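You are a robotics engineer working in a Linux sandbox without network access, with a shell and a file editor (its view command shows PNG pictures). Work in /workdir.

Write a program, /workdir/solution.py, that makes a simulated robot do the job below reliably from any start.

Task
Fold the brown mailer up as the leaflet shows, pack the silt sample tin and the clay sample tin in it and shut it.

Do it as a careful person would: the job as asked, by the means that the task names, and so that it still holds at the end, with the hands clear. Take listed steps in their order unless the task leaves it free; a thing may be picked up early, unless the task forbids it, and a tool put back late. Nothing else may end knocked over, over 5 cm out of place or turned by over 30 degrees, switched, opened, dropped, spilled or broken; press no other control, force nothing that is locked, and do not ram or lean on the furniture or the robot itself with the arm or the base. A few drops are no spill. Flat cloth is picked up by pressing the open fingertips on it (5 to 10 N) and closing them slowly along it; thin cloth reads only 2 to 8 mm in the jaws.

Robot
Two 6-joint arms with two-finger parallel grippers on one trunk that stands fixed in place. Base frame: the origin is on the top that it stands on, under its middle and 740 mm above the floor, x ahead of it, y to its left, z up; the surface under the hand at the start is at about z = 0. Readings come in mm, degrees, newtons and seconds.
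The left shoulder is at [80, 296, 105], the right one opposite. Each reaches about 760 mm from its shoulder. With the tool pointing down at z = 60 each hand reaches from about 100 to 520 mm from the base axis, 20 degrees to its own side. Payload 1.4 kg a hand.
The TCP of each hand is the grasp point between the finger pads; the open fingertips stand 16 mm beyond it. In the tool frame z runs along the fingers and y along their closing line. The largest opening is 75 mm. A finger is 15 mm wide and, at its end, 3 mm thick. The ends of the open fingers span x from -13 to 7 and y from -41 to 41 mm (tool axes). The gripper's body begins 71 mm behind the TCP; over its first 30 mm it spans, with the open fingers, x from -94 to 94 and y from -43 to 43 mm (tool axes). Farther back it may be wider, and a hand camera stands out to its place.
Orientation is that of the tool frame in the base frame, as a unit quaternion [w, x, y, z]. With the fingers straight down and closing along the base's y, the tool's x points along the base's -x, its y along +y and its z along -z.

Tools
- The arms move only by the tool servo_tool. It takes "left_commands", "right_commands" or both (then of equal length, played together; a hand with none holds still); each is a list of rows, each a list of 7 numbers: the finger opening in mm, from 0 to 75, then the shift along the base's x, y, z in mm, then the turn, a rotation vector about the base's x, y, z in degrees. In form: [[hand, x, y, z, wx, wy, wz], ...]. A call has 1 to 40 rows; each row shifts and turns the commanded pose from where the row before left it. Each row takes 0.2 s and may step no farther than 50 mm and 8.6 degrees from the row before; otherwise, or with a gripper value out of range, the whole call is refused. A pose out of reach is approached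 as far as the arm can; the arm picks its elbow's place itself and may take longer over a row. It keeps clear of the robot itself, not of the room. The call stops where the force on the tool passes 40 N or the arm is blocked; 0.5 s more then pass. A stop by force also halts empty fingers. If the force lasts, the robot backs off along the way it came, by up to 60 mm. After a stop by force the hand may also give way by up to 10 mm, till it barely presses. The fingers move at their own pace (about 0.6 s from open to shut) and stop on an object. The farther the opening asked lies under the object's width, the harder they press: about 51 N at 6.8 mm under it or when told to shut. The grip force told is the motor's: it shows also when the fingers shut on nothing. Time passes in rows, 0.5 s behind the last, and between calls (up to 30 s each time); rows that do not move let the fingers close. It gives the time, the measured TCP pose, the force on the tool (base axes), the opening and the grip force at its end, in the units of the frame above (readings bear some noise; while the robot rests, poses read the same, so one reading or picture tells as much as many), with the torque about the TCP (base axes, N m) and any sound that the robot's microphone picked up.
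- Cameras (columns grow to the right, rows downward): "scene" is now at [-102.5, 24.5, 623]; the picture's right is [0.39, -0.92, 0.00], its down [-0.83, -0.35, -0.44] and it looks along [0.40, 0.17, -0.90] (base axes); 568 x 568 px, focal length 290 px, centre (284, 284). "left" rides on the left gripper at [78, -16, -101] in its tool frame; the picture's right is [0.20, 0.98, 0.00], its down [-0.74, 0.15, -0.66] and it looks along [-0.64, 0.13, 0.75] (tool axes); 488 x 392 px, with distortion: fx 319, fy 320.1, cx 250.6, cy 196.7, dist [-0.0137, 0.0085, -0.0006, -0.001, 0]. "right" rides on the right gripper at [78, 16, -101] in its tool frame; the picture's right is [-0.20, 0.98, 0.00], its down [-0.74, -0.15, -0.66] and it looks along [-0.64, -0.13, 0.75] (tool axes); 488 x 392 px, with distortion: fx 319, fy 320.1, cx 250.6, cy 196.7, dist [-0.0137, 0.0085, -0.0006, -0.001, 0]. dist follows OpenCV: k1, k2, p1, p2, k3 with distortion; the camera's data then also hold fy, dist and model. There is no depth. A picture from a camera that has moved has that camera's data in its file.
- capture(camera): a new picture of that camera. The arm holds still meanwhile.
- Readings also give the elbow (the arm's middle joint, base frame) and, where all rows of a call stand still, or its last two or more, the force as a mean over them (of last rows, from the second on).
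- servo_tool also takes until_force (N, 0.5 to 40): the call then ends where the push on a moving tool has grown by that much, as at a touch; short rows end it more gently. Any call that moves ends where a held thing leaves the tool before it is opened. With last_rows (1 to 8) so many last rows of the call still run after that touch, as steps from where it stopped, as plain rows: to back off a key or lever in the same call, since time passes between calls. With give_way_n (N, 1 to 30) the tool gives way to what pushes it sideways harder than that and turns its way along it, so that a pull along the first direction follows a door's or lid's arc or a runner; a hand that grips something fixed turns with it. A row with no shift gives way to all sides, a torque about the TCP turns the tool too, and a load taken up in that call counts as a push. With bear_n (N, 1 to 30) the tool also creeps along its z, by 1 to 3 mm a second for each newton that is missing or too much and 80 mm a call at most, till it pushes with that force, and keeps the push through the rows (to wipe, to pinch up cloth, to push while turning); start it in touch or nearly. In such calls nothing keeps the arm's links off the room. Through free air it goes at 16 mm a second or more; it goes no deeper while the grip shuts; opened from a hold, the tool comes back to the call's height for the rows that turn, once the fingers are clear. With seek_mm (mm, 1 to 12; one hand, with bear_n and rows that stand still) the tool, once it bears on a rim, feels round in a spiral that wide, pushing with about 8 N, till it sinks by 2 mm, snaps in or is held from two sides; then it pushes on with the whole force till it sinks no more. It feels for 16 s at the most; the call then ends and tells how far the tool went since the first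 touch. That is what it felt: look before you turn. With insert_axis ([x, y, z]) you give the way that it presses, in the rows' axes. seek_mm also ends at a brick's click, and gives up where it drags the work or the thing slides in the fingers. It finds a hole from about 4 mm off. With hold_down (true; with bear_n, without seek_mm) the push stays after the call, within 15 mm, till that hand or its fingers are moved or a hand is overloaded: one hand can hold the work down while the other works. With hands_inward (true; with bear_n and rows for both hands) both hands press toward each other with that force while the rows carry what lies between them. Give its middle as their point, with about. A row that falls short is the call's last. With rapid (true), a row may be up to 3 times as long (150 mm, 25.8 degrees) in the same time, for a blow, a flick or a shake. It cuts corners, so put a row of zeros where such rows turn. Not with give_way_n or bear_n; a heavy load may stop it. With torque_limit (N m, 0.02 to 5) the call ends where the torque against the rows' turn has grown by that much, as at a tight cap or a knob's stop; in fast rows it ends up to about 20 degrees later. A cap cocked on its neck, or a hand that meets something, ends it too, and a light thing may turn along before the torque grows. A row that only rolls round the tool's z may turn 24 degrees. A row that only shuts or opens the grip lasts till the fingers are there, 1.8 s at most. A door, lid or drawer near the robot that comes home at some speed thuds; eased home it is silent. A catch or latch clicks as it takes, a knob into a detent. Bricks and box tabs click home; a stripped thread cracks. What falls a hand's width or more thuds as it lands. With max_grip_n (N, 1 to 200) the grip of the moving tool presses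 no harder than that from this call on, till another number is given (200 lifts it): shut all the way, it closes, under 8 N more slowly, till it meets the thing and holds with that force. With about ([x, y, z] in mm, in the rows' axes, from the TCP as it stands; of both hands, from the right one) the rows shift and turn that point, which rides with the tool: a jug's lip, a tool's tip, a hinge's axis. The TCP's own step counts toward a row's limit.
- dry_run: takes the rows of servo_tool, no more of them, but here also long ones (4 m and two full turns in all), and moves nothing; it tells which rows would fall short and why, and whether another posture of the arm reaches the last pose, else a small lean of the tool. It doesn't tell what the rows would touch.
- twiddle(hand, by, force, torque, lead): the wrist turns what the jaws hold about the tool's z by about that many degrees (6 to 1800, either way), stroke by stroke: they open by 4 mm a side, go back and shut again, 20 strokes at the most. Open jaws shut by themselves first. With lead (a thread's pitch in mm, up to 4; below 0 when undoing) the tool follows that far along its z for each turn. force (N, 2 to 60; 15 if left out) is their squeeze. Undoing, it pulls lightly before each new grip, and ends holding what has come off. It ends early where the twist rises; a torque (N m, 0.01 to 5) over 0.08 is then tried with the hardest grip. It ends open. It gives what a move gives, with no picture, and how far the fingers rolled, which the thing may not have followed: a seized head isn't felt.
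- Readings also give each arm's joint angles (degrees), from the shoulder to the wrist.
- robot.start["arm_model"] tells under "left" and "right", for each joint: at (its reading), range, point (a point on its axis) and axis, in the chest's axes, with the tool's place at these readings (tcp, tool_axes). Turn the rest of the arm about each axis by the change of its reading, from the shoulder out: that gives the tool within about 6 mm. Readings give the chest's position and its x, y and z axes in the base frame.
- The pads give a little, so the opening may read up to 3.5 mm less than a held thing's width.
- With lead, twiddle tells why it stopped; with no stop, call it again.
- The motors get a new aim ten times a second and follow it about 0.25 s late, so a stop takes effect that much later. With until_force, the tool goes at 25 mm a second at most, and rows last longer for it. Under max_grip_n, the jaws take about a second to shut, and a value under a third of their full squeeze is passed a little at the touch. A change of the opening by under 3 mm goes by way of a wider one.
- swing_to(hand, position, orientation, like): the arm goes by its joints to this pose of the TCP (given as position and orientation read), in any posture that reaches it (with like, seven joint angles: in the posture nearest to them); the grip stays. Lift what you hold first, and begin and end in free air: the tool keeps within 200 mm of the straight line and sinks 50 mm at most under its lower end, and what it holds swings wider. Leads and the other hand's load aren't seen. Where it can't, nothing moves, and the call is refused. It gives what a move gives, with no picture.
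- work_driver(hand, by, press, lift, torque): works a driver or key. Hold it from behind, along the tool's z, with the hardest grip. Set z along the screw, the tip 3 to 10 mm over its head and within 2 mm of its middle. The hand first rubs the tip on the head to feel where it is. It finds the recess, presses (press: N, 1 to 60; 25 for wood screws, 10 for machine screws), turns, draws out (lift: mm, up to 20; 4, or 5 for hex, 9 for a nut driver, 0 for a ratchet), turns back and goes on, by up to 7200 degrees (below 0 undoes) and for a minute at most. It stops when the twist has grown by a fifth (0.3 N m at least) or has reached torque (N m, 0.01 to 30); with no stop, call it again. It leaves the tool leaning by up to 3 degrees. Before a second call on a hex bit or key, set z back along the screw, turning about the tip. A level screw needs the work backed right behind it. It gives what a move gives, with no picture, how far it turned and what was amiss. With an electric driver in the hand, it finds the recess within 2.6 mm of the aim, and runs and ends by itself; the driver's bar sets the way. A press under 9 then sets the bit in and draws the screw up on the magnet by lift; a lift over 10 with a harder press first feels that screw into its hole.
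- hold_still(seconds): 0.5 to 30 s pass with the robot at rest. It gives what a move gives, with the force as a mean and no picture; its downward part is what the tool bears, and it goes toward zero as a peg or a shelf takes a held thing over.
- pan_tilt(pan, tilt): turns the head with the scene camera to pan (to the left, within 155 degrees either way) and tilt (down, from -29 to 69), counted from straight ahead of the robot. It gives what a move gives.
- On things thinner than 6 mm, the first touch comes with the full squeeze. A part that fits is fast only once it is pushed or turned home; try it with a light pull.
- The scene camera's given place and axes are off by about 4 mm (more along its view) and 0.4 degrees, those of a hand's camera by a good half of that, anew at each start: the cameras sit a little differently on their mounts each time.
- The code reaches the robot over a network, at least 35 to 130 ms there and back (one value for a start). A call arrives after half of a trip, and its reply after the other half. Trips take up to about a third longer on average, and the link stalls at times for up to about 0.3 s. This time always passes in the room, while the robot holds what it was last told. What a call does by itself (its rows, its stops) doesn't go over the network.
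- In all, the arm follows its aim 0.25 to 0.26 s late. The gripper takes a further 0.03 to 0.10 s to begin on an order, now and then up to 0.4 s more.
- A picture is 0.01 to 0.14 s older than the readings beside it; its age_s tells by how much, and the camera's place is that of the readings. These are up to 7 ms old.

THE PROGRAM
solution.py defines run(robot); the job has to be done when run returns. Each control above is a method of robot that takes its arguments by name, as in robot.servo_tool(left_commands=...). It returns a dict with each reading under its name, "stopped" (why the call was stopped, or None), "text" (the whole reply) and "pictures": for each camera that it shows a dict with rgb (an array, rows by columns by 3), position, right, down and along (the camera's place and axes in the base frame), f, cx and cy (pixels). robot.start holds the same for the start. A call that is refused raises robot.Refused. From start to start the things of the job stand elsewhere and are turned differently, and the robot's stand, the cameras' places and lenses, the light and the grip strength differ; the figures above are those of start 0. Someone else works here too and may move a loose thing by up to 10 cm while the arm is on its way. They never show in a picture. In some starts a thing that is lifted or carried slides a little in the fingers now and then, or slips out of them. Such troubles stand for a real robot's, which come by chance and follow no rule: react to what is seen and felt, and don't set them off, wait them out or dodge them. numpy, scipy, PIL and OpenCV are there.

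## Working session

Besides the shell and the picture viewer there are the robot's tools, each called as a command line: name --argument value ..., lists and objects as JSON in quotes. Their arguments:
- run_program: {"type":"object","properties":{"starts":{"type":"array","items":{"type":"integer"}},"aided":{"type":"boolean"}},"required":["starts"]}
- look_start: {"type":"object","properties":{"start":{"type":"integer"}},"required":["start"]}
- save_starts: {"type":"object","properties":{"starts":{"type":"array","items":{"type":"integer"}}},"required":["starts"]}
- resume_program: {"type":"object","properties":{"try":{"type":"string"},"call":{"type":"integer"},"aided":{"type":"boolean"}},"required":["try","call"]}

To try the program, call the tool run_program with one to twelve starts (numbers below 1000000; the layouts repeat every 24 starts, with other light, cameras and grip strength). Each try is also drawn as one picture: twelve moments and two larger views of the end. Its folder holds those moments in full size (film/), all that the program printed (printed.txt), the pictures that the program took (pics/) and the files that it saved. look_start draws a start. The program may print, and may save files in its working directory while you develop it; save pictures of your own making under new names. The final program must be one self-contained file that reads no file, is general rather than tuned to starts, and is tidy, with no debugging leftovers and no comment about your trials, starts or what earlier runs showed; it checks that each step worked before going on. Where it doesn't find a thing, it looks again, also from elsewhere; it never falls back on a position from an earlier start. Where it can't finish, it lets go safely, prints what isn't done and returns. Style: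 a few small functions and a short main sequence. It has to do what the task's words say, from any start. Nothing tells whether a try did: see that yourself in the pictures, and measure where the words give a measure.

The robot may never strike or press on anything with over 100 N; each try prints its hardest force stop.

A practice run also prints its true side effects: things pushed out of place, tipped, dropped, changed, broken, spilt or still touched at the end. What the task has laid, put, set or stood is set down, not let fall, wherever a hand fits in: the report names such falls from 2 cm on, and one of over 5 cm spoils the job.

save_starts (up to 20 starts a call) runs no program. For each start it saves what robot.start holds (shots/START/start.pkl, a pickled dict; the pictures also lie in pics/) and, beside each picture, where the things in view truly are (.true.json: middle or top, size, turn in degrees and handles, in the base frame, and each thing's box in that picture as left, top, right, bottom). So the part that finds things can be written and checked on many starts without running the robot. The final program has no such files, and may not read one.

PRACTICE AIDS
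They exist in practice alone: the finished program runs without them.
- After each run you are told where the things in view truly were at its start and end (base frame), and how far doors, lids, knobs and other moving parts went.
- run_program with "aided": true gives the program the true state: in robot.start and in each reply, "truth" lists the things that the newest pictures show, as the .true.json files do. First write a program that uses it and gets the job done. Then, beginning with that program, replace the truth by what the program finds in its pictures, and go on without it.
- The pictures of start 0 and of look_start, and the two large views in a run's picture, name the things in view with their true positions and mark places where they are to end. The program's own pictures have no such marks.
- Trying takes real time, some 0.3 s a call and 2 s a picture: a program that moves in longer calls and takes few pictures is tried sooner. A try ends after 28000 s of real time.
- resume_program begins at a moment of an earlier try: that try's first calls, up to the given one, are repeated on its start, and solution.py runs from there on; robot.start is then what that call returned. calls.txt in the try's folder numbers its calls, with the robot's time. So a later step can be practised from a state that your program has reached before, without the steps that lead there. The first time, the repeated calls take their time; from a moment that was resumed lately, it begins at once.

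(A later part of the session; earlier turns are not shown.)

resume_program --try "066_start18" --call 279 --aided true

```text
start 18: the program ran to its end; ended at 797 s after 80 calls; force stops 0; side effects: none; picture: runs/068_start18/film.png
truly, at the start (base frame, mm): brown mailer middle [149.0, 2.0, 2.0], turned -61.0 degrees; silt sample tin middle [273.0, 283.0, 12.0], turned -64.0 degrees; brown mailer inside top [152.0, 4.0, 3.0], turned -61.0 degrees; clay sample tin middle [274.0, -199.0, 12.0], turned -17.0 degrees; brown mailer tuck flap middle [357.0, 117.0, 2.0], turned to -0.0 degrees (shut 90.0, open 0.0); brown mailer left lid wing middle [244.0, 165.0, 2.0], turned to 0.0 degrees (shut 90.0, open 0.0); brown mailer right inner wall middle [234.0, -153.0, 2.0], turned to 0.0 degrees (shut 90.0, open 0.0); brown mailer lid middle [290.0, 80.0, 2.0], turned to -0.0 degrees (shut 90.0, open 0.0); brown mailer right wall top middle [220.0, -126.0, 2.0], turned to 0.0 degrees (shut 90.0, open 0.0); mailer leaflet middle [522.0, 22.0, 133.0], turned -93.0 degrees; brown mailer right back ear middle [271.0, -54.0, 2.0], turned to 0.0 degrees (shut 90.0, open 0.0); brown mailer right outer wall middle [205.0, -99.0, 2.0], turned to -0.0 degrees (shut 90.0, open 0.0); brown mailer left back ear middle [167.0, 136.0, 2.0], turned to 0.0 degrees (shut 90.0, open 0.0); brown mailer right lid wing middle [338.0, -5.0, 2.0], turned to 0.0 degrees (shut 90.0, open 0.0); brown mailer back wall middle [220.0, 42.0, 2.0], turned to -0.0 degrees (shut 90.0, open 0.0); brown mailer right front ear middle [131.0, -131.0, 2.0], turned to -0.0 degrees (shut 90.0, open 0.0)
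truly, at the end (base frame, mm): brown mailer middle [216.0, 7.0, 2.0], turned -116.0 degrees; silt sample tin middle [273.0, 283.0, 12.0], turned -64.0 degrees; brown mailer inside top [220.0, 5.0, 3.0], turned -116.0 degrees; clay sample tin middle [334.0, -424.0, 12.0], turned -17.0 degrees; brown mailer left lid wing middle [312.0, 68.0, 110.0], turned to -3.0 degrees (shut 90.0, open 0.0); brown mailer tuck flap middle [265.0, -17.0, 185.0], turned to 13.8 degrees (shut 90.0, open 0.0); brown mailer right lid wing middle [226.0, -106.0, 110.0], turned to -6.1 degrees (shut 90.0, open 0.0); brown mailer lid middle [268.0, -19.0, 109.0], turned to 0.4 degrees (shut 90.0, open 0.0); brown mailer left wall top middle [254.0, 83.0, 57.0], turned to 80.4 degrees (shut 90.0, open 0.0); brown mailer left back ear middle [282.0, 69.0, 29.0], turned to 89.5 degrees (shut 90.0, open 0.0); brown mailer left outer wall middle [255.0, 86.0, 29.0], turned to 89.6 degrees (shut 90.0, open 0.0); brown mailer left inner wall middle [252.0, 80.0, 31.0], turned to 98.8 degrees (shut 90.0, open 0.0); mailer leaflet middle [522.0, 22.0, 133.0], turned -93.0 degrees; brown mailer left front ear middle [227.0, 96.0, 27.0], turned to 89.5 degrees (shut 90.0, open 0.0); brown mailer right back ear middle [206.0, -83.0, 29.0], turned to 89.5 degrees (shut 90.0, open 0.0); brown mailer right wall top middle [178.0, -69.0, 57.0], turned to 81.0 degrees (shut 90.0, open 0.0)
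truly, parts that move: brown mailer tuck flap turns from 90 (shut) to 0 (open) degrees: -0 at the start, -0 to 13.8 on the way, 13.8 at the end; brown mailer left lid wing turns from 90 (shut) to 0 (open) degrees: 0 at the start, -32.7 to 22.7 on the way, -3 at the end; brown mailer right inner wall turns from 90 (shut) to 0 (open) degrees: 0 at the start, 0 to 98.3 on the way, 98.2 at the end; brown mailer lid turns from 90 (shut) to 0 (open) degrees: -0 at the start, -0.3 to 3.3 on the way, 0.4 at the end; brown mailer right wall top turns from 90 (shut) to 0 (open) degrees: 0 at the start, 0 to 81 on the way, 81 at the end; brown mailer right back ear turns from 90 (shut) to 0 (open) degrees: 0 at the start, 0 to 89.5 on the way, 89.5 at the end; brown mailer right outer wall turns from 90 (shut) to 0 (open) degrees: -0 at the start, -0 to 89.6 on the way, 89.5 at the end; brown mailer left back ear turns from 90 (shut) to 0 (open) degrees: 0 at the start, -20.6 to 164.9 on the way, 89.5 at the end
-14,2 -91 t0
317  l [-137.3   58.8  156.5] F [ 1.4 -0.3 -1.4]  bw=88 fw=91 lbe=98 lfe=92 llw=-3 @168,-14,2 -91 t0
  bw=88 lbe=98 liw=1 llw=-3 l=1 rbe=90 riw=98 rlw=-6 row=90 rwt=81 tf=14 @168,-13,2 -91 t0
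323 gap 2.3 l [-26.9 -57.5  29.6] F [-0.7  0.7 -3.1]  bw=88 fw=91 lbe=98 lfe=92 low=0 lwt=-0 @162,-13,2 -90 t0
326  l [-28.7 -50.8  29.3] F [-0.9  1.2 -8. ]  bw=88 fw=91 lbe=98 lfe=92 llw=-3 low=0 lwt=-0 @219,1,2 -117 t0
327 roll 21 l [-42.2 -52.4  47.4] F [ 1.  -0.6 -3.1]  bw=88 fw=91 lbe=98 lfe=92 low=20 lwt=-0 @223,7,32 -116 t20
328 roll 41 l [-62.1 -51.8  60.9] F [ 0.2 -0.3 -3.9]  bw=88 fw=91 lbe=98 lfe=92 liw=1 low=41 lwt=-0 @231,21,59 -116 t41
329 roll 62 l [-87.3 -53.2  66.9] F [  7.7  -0.6 -10.5]  bw=88 fw=91 lbe=98 lfe=91 liw=1 low=61 lwt=-0 @242,46,79 -117 t61
332  l [-27.8 -52.9  29.6] F [ 0.4 -0.3 -4.7]  bw=88 fw=91 lbe=98 lfe=91 low=32 lwt=-0 @220,2,3 -117 t1
337 gap 2.3 r [ 40.7 -55.1  28. ] F [-0.8  0.1 -0.9]  bw=88 fw=91 lfe=91 liw=1 low=32 lwt=-0 @217,4,2 -117 t0
  bw=88 fw=91 lfe=91 liw=1 llw=-3 low=32 rbe=90 rfe=90 riw=98 rlw=-6 row=90 rwt=81 @217,4,2 -117 t0
341  l [-105.5   -5.7   79. ] F [ 1.5  1.4 -3.2]  bw=88 fw=91 lbe=98 lfe=91 liw=4 llw=-3 low=86 lwt=5 @217,4,2 -117 t0
342  l [-84.   -2.3  54.2] F [-0.4 -1.5 -2.4]  bw=88 fw=91 lbe=98 lfe=92 liw=10 llw=-3 low=90 lwt=92 @217,4,2 -117 t0
343  l [-72.5   4.1  14.1] F [-1.4  1.2 -2.8]  bw=88 fw=91 lbe=91 lfe=92 liw=49 llw=-3 low=89 lwt=98 @217,4,2 -117 t0
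   ! 346 ['stopped in row 3 (left hand): the held thing left the tool; the commanded pose is now the measured one']
   ! 348 ['stopped in row 3 (left hand): the held thing left the tool; the commanded pose is now the measured one']
349 9.2 l [-88.1  -3.2  19.1] F [ 1.5 -1.2  3.7]  bw=88 fw=91 lbe=90 lfe=90 liw=110 llw=-3 low=90 lwt=70 @216,11,4 -116 t1
   ! 350 ['heard: click, click', 'stopped in row 7 (left hand): the held thing left the tool; the commanded pose is now the measured one']
351 9.4 l [-85.8   0.4  12.1] F [ 0.5  3.8 -7.4]  bw=88 fw=91 lbe=90 lfe=90 liw=100 llw=-3 low=90 lwt=80 @216,6,2 -117 t0
352  l [-86.7   0.3  13.6] F [ 0.7 -0.7  1.5]  bw=88 fw=91 lbe=90 lfe=90 liw=100 llw=-3 low=90 lwt=80 @216,7,2 -117 t0
353  l [-85.4   0.6  15.2] F [ 0.5  1.7 -3.5]  bw=88 fw=91 lbe=90 lfe=90 liw=99 llw=-3 low=90 lwt=80 @216,7,2 -117 t0
  bw=88 fw=91 lbe=90 lfe=90 liw=99 llw=-3 low=90 lwt=80 rbe=90 rfe=90 riw=98 row=90 rwt=81 @216,7,2 -116 t0
  lbe=90 lfe=90 liw=99 llw=-3 low=90 lwt=80 rbe=90 rlw=-6 rwt=81 tf=14 @216,7,2 -116 t0
```

```bash
cd /workdir; cat solution.py; wc -l dev/*.py; cat dev/exp.py; cat dev/lib.py
```

```text
import sys; sys.path.insert(0,'/workdir/dev')
from design import *
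def main(b):
    x=Ex(b); x.only=['fw','bw','lfe','lbe','low','lwt','liw','llw']
    withdraw(x,'right'); reach(x,{'right':PARK}); let_go(x,'left'); reach(x,{'left':PARK}); p,R=b.cmd['left']; b.call('swing_to',hand='left',position=list(p),orientation=list(np.roll(Rot.from_matrix(R).as_quat(),1))); b.show('left'); b.snap('scene'); x.sync()
    h='left'; p,R=grab(x,'right',-40,30); carry(x,'right',p,R,SP(h,(168,15,-90)),12); ears(x,h,True)
    reach(x,{h:PARK}); let_go(x,'right'); reach(x,{'right':PARK}); b.snap('scene'); x.sync(); b.angles(); side(x,h)
    reach(x,{h:PARK}); let_go(x,'right'); reach(x,{'right':PARK}); b.snap('scene'); x.sync(); b.angles()
run=runner(main,('066_start18',279))
   28 dev/cal.py
   31 dev/cam.py
   42 dev/card.py
   54 dev/coll.py
  368 dev/design.py
   33 dev/errfit.py
  171 dev/exp.py
   52 dev/flat.py
    7 dev/hist.py
   43 dev/kin.py
   92 dev/lib.py
   41 dev/mock.py
   21 dev/mont.py
   15 dev/topmap.py
  998 total
from cal import *
TIP=np.array([1.,0,14.2])
KP=np.array([250,330,330,17,17,9.])
class Ex:
    """fingertip poses in the mailer's frame"""
    def __init__(s,b,th='th18'):
        s.b=b; s.th=pickle.load(open(f'/workdir/dev/{th}.pkl','rb')); s.sync()
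    def sync(s,expect=None):
        if expect and 'Mock' in type(s.b.robot).__name__: s.b.truth['brown mailer']=dict(centre=expect[:2],yaw=expect[2])
        T=s.b.truth; m=T['brown mailer']; s.o=np.array([*m['centre'][:2],0.]); s.R=rot(Z,m['yaw'])
    def cmd(s,h,p,R,g=0,F=None):
        R=s.R@R; a,A=read_for(h,s.o+s.R@np.array(p,float)-R@TIP,R,s.th[h]); a=a+s.b.mem.get('bias'+h,0)
        q,m=ik(h,a,A)
        if m<0: raise RuntimeError(f'unreachable {h} {p} {q}')
        if F is not None:
            P,Ax,_,_=frames(h,q); t=a+A@TIP; a,A=fk(h,q+np.degrees((np.cross(t-P,s.R@np.array(F,float))*Ax).sum(1)/1000/KP))
        return a,A,g
    def tip(s,h):
        p,R=true_tool(h,*s.b.pose(h),s.th[h]); return s.R.T@(p+R@TIP-s.o)
    def to(s,h,p,R,g=0,settle=True):
        s.b.mem['bias'+h]=0; s.b.jgo(h,*s.cmd(h,p,R,g))
        if settle:
            e=s.R@(np.array(p)-s.tip(h))
            if 0.8<np.linalg.norm(e)<8: s.b.mem['bias'+h]=e; s.b.go(h,[s.cmd(h,p,R,g)])
    def path(s,h,way,step=10,**kw): return s.b.go(h,[s.cmd(h,*w) for w in way],step,**kw)
    def both(s,ways,step=10,**kw): return s.b.play({h:s.b.line(h,[s.cmd(h,*w) for w in way],step) for h,way in ways.items()},**kw)
    def show(s,h,tag=''):
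        print(s.b.n,tag,h[0],s.tip(h),'F',s.spring(h),end=''); s.b.angles(only=s.only)
    only=None
    def spring(s,h):
        p,R=s.b.pose(h); q=ik(h,p,R)[0]; P,A,_,_=frames(h,q); J=np.cross(A,p+R@TIP-P)/1000; d=np.radians(ik(h,*s.b.cmd[h])[0]-q)
        return s.R.T@np.linalg.lstsq(J/KP[:,None],d)[0]
def ori(cam_az,lean=0,side=0):
    """camera side towards azimuth; lean: tip turned towards the camera side; side: roll about the tool's x"""
    return rot(Z,cam_az+180)@DOWN@rot(Y,lean)@rot(X,side)
def touch(x,h,p,R,g=0,F=4,z0=9):
    """lower in 1.5 mm steps until the force has grown by F"""
    p=np.array(p,float); p[2]=z0; x.to(h,p+[0,0,6],R,g); x.path(h,[(p,R,g)]); f0=x.b.force(h)[2]
    for k in range(14):
        p[2]-=1.5; x.path(h,[(p,R,g)]); f=x.b.force(h)[2]-f0
        if f>F-1.5: break
    x.show(h,'touch'); return p

def aim(az,lean,roll):
    """wrist towards azimuth az, leaning from the vertical; roll 0: camera under, 90: camera at azimuth az+90"""
    return rot(Z,az)@rot(Y,lean)@rot(Z,roll+180)@DOWN
def floor(x,h,p,R,g=0,z0=6):
    """finds the height at which the tip touches"""
    p=np.array([p[0],p[1],z0],float); x.to(h,p+[0,0,8],R,g); x.path(h,[(p,R,g)]); ax=R[:,2]/-R[2,2]
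    for k in range(10):
        p=p+ax*1.5; x.path(h,[(p,R,g)]); f=x.spring(h)@R[:,2]
        if f>4: break
    z=x.tip(h)[2]+.06*f; x.show(h,f'floor {z:.1f}'); x.path(h,[(p-ax*4,R,g)]); return z
def settle(x,h,p,R,g=0,n=3,tol=.5,F=None):
    for k in range(n):
        x.path(h,[(p,R,g,F)],3); e=np.array(p)-x.tip(h)
        if abs(e[2])<tol and np.linalg.norm(e)<2.5*tol: break
        x.b.mem['bias'+h]=x.b.mem['bias'+h]+x.R@e*.8
def pin(x,h,p,R,N=14,z=3,via=35):
    p=np.array([p[0],p[1],z],float); ax=R[:,2]
    x.to(h,p+[0,0,via],R); x.path(h,[(p+[0,0,5],R)]); d=0
    for k in range(4):
        x.path(h,[(p+ax*d,R,0,ax*N*.5)],4); f=x.spring(h)@ax
        if f>N-2 or 'Mock' in str(x.b.robot): break
        d+=min(4,(N-f)/2.2)
    x.show(h,'pin')
def chain(o,t,ov):
    """point on the outer face of the inner wall"""
    d=lambda a:np.array([np.cos(np.radians(a)),0,np.sin(np.radians(a))])
    return np.array([88.3,0,1.5])+55*d(o)+7*d(o+t/2)+(52-ov)*d(o+t)+1.5*d(o+t-90)
def mock(x): return 'Mock' in type(x.b.robot).__name__
def land(x,pts,z=0,deep=4.5,g=0):
    """pts {h:(uv,R)}: lowers the tips from 6 mm over the surface; returns the height at which each touches"""
    x.both({h:[([*p,z+6],R,g)] for h,(p,R) in pts.items()},15)
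    for h,(p,R) in pts.items(): x.b.mem['bias'+h]=x.b.mem['bias'+h]+x.R@(np.array([*p,z+6])-x.tip(h))*[.7,.7,0]
    for d in (deep,deep+3):
        x.both({h:[(np.array([*p,z])+R[:,2]*d,R,g)] for h,(p,R) in pts.items()},3)
        if all(x.spring(h)@R[:,2]>4.5 for h,(p,R) in pts.items()): break
    out={h:z if mock(x) else x.tip(h)[2]+.06*(x.spring(h)@R[:,2])*-R[2,2] for h,(p,R) in pts.items()}
    for h in pts: x.show(h,f'land {out[h]:.1f}')
    return out
def hover(x,pts,z=50):
    for h in pts: x.b.mem['bias'+h]=0
    x.b.play({h:x.b.jline(h,*x.cmd(h,[*p,z],R,0)) for h,(p,R) in pts.items()})
def drag(x,goal,pts,N=5):
    hover(x,pts); zs=land(x,pts,3); F=[0,0,-N]
    Rg=x.R.T@rot(Z,goal[2]); og=x.R.T@(np.array([*goal[:2],0])-x.o); S={h:x.tip(h) for h in pts}
    G={h:og+Rg@[*S[h][:2],zs[h]] for h in pts}; C=dict(G); a=rv(Rg)[2]
    x.both({h:[(og*t+rot(Z,a*t)@[*S[h][:2],zs[h]],pts[h][1],0,F) for t in np.linspace(0,1,6)] for h in pts},step=6)
    for k in range(2):
        for h in pts: x.show(h); e=G[h]-x.tip(h); e[2]=0; C[h]=C[h]+e*.9*(not mock(x))
        x.both({h:[(C[h],pts[h][1],0,F)] for h in pts},step=4)
    x.both({h:[(G[h],pts[h][1]),(G[h]+[0,0,4],pts[h][1]),(G[h]+[0,0,50],pts[h][1])] for h in pts}); x.b.snap('scene'); x.sync(goal); x.b.angles()
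def pin2(x,h,p,R,N=14,z=3):
    zz=land(x,{h:(p,R)},z)[h]; x.path(h,[([*p,zz],R,0,R[:,2]*N)]); x.show(h,'pin')
def choose(x,paths,leans=(0,12),fixed=None):
    """paths {h:[points in mailer frame]} -> {h:R} with the widest margins"""
    import coll
    C={}
    for h,P in paths.items():
        C[h]=[]
        for lean in leans:
            for az in (range(0,360,45) if lean else [0]):
                for roll in range(0,360,30):
                    R=aim(az,lean,roll); Q=[ik(h,*read_for(h,x.o+x.R@np.array(p,float)-x.R@R@TIP,x.R@R,x.th[h])) for p in P]; m=min(a[1] for a in Q)
                    if m<4: continue
                    g=min(coll.gaps({h:q})[h] for q,_ in Q)
                    if g>6: C[h].append((min(g,m*3,25)-lean*.5,(az,lean,roll),np.array([coll.spheres(h,q,coll.SF) for q,_ in Q])))
    r=coll.SF[:,3]; best=(-99,)
    if len(C)==1:
        (h,c),=C.items(); a=max(c,key=lambda a:a[0]); print(a[:2]); return {h:aim(*a[1])}
    for a in sorted(C['left'],key=lambda a:-a[0]):
        for b in sorted(C['right'],key=lambda a:-a[0]):
            if min(a[0],b[0])<=best[0]: break
            s=min(a[0],b[0],(np.linalg.norm(a[2][:,:,None]-b[2][:,None],axis=3)-r[:,None]-r).min())
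            if s>best[0]: best=(s,a[1],b[1])
    print('choose',best); return {'left':aim(*best[1]),'right':aim(*best[2])}
def drag2(x,goal,pts,N=5):
    Rg=x.R.T@rot(Z,goal[2]); og=x.R.T@(np.array([*goal[:2],0])-x.o)
    O=choose(x,{h:[[*p,3],og+Rg@[*p,3]] for h,p in pts.items()}); drag(x,goal,{h:(p,O[h]) for h,p in pts.items()},N)
def ray(az,lean,roll):
    """like aim, but the lean is that of the line from the wrist to the tip"""
    return aim(az,lean,roll)@rot(Y,-14)
def choose2(x,cands):
    """cands {h:[(cost,tag,[(p,R)..])]} -> best pair"""
    import coll
    C={}
    for h,L in cands.items():
        C[h]=[]
        for cost,tag,way in L:
            Q=[ik(h,*read_for(h,x.o+x.R@np.array(p,float)-x.R@R@TIP,x.R@R,x.th[h])) for p,R in way]; m=min(a[1] for a in Q)
            if m<4: continue
            g=min(coll.gaps({h:q})[h] for q,_ in Q)
            if g>6: C[h].append((min(g,m*3,25)-cost,tag,np.array([coll.spheres(h,q,coll.SF) for q,_ in Q]),way))
    r=coll.SF[:,3]; best=(-99,)
    if len(C)==1:
        (h,c),=C.items(); a=max(c,key=lambda a:a[0]); print(a[:2]); return {h:a[3]}
    for a in sorted(C['left'],key=lambda a:-a[0]):
        for b in sorted(C['right'],key=lambda a:-a[0]):
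            if min(a[0],b[0])<=best[0]: break
            s=min(a[0],b[0],(np.linalg.norm(a[2][:,:,None]-b[2][:,None],axis=3)-r[:,None]-r).min())
            if s>best[0]: best=(s,a,b)
    print('choose',best[0],best[1][1],best[2][1]); return {'left':best[1][3],'right':best[2][3]}
def drag3(x,goal,pts,deep=7,lean=22):
    Rg=x.R.T@rot(Z,goal[2]); og=x.R.T@(np.array([*goal[:2],0])-x.o); G={h:og+Rg@[*p,3] for h,p in pts.items()}; a=rv(Rg)[2]
    m={h:unit(G[h]-[*p,3]) for h,p in pts.items()}; az={h:np.degrees(np.arctan2(v[1],v[0])) for h,v in m.items()}
    W=choose2(x,{h:[(abs(da)*.2,(da,roll),[(w,ray(az[h]+da,lean,roll)) for w in ([*p,0],G[h],[*p,30],G[h]+[0,0,30])]) for da in (0,-30,30) for roll in range(0,360,30)] for h,p in pts.items()})
    O={h:W[h][0][1] for h in pts}; hover(x,{h:(p,O[h]) for h,p in pts.items()},30)
    x.both({h:[([*p,10],O[h]),([*p,3-deep],O[h])] for h,p in pts.items()},8)
    for h in pts: x.show(h)
    x.both({h:[(og*t+rot(Z,a*t)@[*p,3-deep]+m[h]*min(1,t*5)*8,O[h]) for t in np.linspace(0,1,6)] for h,p in pts.items()},step=6)
    for h in pts: x.show(h); print(G[h])
    x.both({h:[(G[h]+[0,0,4],O[h]),(G[h]+[0,0,30],O[h])] for h in pts}); x.b.snap('scene'); x.sync(goal); x.b.angles()
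def drag4(x,goal,pts,N=8,lean=10,step=5,ahead=20):
    Rg=x.R.T@rot(Z,goal[2]); og=x.R.T@(np.array([*goal[:2],0])-x.o); G={h:og+Rg@[*p,3] for h,p in pts.items()}; a=rv(Rg)[2]
    m={h:unit(G[h]-[*p,3]) for h,p in pts.items()}; az={h:np.degrees(np.arctan2(v[1],v[0])) for h,v in m.items()}
    W=choose2(x,{h:[(abs(da)*.2,(da,roll),[(w,ray(az[h]+da,lean,roll)) for w in ([*p,0],G[h],[*p,45],G[h]+[0,0,45])]) for da in (0,-30,30) for roll in range(0,360,30)] for h,p in pts.items()})
    O={h:W[h][0][1] for h in pts}
    x.b.play({h:x.b.jline(h,*x.cmd(h,[*p,45],O[h],0)) for h,p in pts.items()})
    x.both({h:[([*p,7],O[h])] for h,p in pts.items()},12); t0=x.b.r['clock']
    x.b.play({h:[(*x.b.cmd[h],0)]*8 for h in pts},bear_n=N); print(x.b.r['clock']-t0)
    for h in pts: x.show(h); print(x.b.force(h))
    S={h:x.tip(h) for h in pts}
    x.both({h:[(og*t+rot(Z,a*t)@[*p,7]+m[h]*min(1,t*5)*ahead,O[h]) for t in np.linspace(0,1,6)] for h,p in pts.items()},step=step,bear_n=N); print(x.b.r['clock']-t0)
    E={h:x.o+x.R@x.tip(h) for h in pts}
    for h in pts: x.show(h); print(G[h],x.b.force(h))
    x.b.snap('scene'); x.sync(goal)
    for h in pts: print('slip',h,x.R.T@(E[h]-x.o)-S[h])
    x.b.play({h:[(*x.b.cmd[h],0)] for h in pts})
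    x.b.play({h:x.b.line(h,[(x.b.cmd[h][0]+[0,0,45],)]) for h in pts}); x.b.snap('scene'); x.sync(goal); x.b.angles()
    for h in pts: print('cmd off',x.b.pose(h)[0]-x.b.cmd[h][0])
import pickle, os, sys, time
from kin import *
np.set_printoptions(precision=1,suppress=True,linewidth=200)
H=('left','right')
def rv(R): return Rot.from_matrix(R).as_rotvec(degrees=True)
def Rv(v): return Rot.from_rotvec(v,degrees=True).as_matrix()
CAMR={}
for h,s in SIDE.items():
    al=unit([-0.643,0.133*s,0.754]); ri=unit([0.202*s,0.979,0]); ri=unit(ri-al*(ri@al))
    CAMR[h]=np.column_stack([ri,np.cross(al,ri),al])
def look(h,eye,target,up=Z):
    """tool pose for camera at eye, looking at target; picture's down ~ up"""
    al=unit(np.array(target,float)-eye); dn=unit(np.array(up,float)-al*(al@up)); C=np.column_stack([np.cross(dn,al),dn,al])
    R=C@CAMR[h].T
    return np.array(eye,float)-R@CAMP[h],R
class Bot:
    def __init__(s,robot,resume=None):
        s.robot=robot; s.r=robot.start; s.log=[]; s.n=0; s.truth={}
        s.cmd={h:s.pose(h) for h in H}; s.grip={h:75. for h in H}; s.mem={}
        if resume:
            st=pickle.load(open(f'/workdir/runs/{resume[0]}/log.pkl','rb'))
            e=[e for e in st if e['n']==resume[1]][-1]
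            s.cmd=e['cmd']; s.grip=e['grip']; s.n=e['n']; s.mem=e['mem']; s.truth=e['known']
        s.keep('start',robot.start)
    def keep(s,name,r):
        if 'clock' in r: s.r=r
        for t in r.get('truth',{}).get('things',[]) if isinstance(r.get('truth'),dict) else r.get('truth',[]): s.truth[t['name'].replace('brown mailer ','')]=t
        e={k:v for k,v in r.items() if k not in('pictures',)}
        e['cams']={c:{a:b for a,b in p.items() if a!='rgb'} for c,p in r.get('pictures',{}).items()}
        e.update(n=s.n,name=name,cmd=dict(s.cmd),grip=dict(s.grip),mem=dict(s.mem),known=dict(s.truth),state={k:v for k,v in s.r.items() if k[:4] in('left','righ')}); s.log.append(e)
    def save(s): pickle.dump(s.log,open('log.pkl','wb'))
    def call(s,name,**kw):
        r=getattr(s.robot,name)(**kw); s.n+=1; s.keep(name,r); return r
    def pose(s,h): return np.array(s.r[h+'_position'],float),q2R(s.r[h+'_orientation'])
    def q(s,h): return six(s.r[h+'_joint angles'])
    def force(s,h): return np.array(s.r[h+'_wrist_force'])
    def snap(s,c): return s.call('capture',camera=c)['pictures'][c]
    def play(s,paths,**kw):
        """paths: {hand:[(p,R,grip)]}, one row each"""
        n=max(len(v) for v in paths.values())
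        for i in range(0,n,40):
            rows={}
            for h,v in paths.items():
                rows[h+'_commands']=out=[]
                for k in range(i,min(n,i+40)):
                    p,R,g=v[min(k,len(v)-1)]; p0,R0=s.cmd[h]
                    out.append([float(g),*map(float,p-p0),*map(float,rv(R@R0.T))]); s.cmd[h]=(np.array(p,float),R); s.grip[h]=g
            r=s.call('servo_tool',**rows,**kw)
            odd=[l for l in r['text'].split('\n') if not l.startswith(('left_','right_','clock','chest','head','left joints allow','right joints allow','stops so far'))]
            if odd or r['stopped']: print('   !',s.n,[l[:150] for l in odd])
            if r['stopped'] or any('short' in l for l in odd):
                for h in (H if r['stopped'] else paths): s.cmd[h]=s.pose(h)
                s.log[-1]['cmd']=dict(s.cmd)
                if 'held thing' in (r['stopped'] or ''):
                    k=i+int(r['stopped'].split('row ')[1].split()[0])-1; hs=list(paths)
                    return s.play({h:s.line(h,[paths[h][min(k,len(paths[h])-1)]])[:]+paths[h][k+1:] for h in hs},**kw)
                if not kw.get('until_force'): raise RuntimeError('blocked')
                return False
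        return True
    def line(s,h,way,step=25,turn=7):
        out=[]; p0,R0=s.cmd[h]; g0=s.grip[h]
        for w in way:
            p=np.array(w[0],float); R=w[1] if len(w)>1 and w[1] is not None else R0; g=w[2] if len(w)>2 else g0
            v=rv(R@R0.T); n=max(1,int(np.ceil(max(np.linalg.norm(p-p0)/step,np.linalg.norm(v)/turn))))
            out+=[(p0+(p-p0)*k/n,Rv(v*k/n)@R0,g) for k in range(1,n+1)]; p0,R0,g0=p,R,g
        return out
    def go(s,h,way,step=25,turn=7,**kw): return s.play({h:s.line(h,way,step,turn)},**kw)
    def jline(s,h,p,R,g=None,step=35,turn=7.5):
        q0=ik(h,*s.cmd[h])[0]; q1,m=ik(h,p,R); g=s.grip[h] if g is None else g
        if m<0: print('   unreachable',h,p,q1,m)
        n=1
        while True:
            P=[fk(h,q0+(q1-q0)*k/n) for k in range(n+1)]
            if all(np.linalg.norm(a[0]-b[0])<step and np.linalg.norm(rv(a[1]@b[1].T))<turn for a,b in zip(P,P[1:])): break
            n+=1
        return [(a[0],a[1],g) for a in P[1:]]
    def jgo(s,h,p,R,g=None): return s.play({h:s.jline(h,np.array(p,float),R,g)})
    def show(s,h,tag=''):
        p,R=s.pose(h); print(f'{s.n} {tag} {h[0]} p',p,'err',p-s.cmd[h][0],rv(R@s.cmd[h][1].T),'F',s.force(h),'gap',s.r[h+'_finger_gap'])
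    def angles(s,r=None,only=None):
        t=(r or s.log[-1]).get('truth',[]); t=t.get('things',[]) if isinstance(t,dict) else t
        ab=lambda n:''.join(w[0] for w in n.split()[2:])
        print(' ',' '.join(f"{ab(x['name'])}={x['now']:.0f}" for x in sorted(t,key=lambda x:x['name']) if 'now' in x and (ab(x['name']) in only if only else abs(x['now'])>.5)),*[f"@{x['centre'][0]:.0f},{x['centre'][1]:.0f},{x['centre'][2]:.0f} {x['yaw']:.0f} t{x['tilt']}" for x in t if x['name']=='brown mailer'])
def runner(f,resume=None):
    def run(robot):
        b=Bot(robot,resume)
        try: f(b)
        except RuntimeError as e: print('MOCK FAIL',e,[l.lineno for l in __import__('traceback').extract_tb(e.__traceback__)])
        finally:
            b.save()
    return run
DOWN=np.diag([-1.,1,-1])
```

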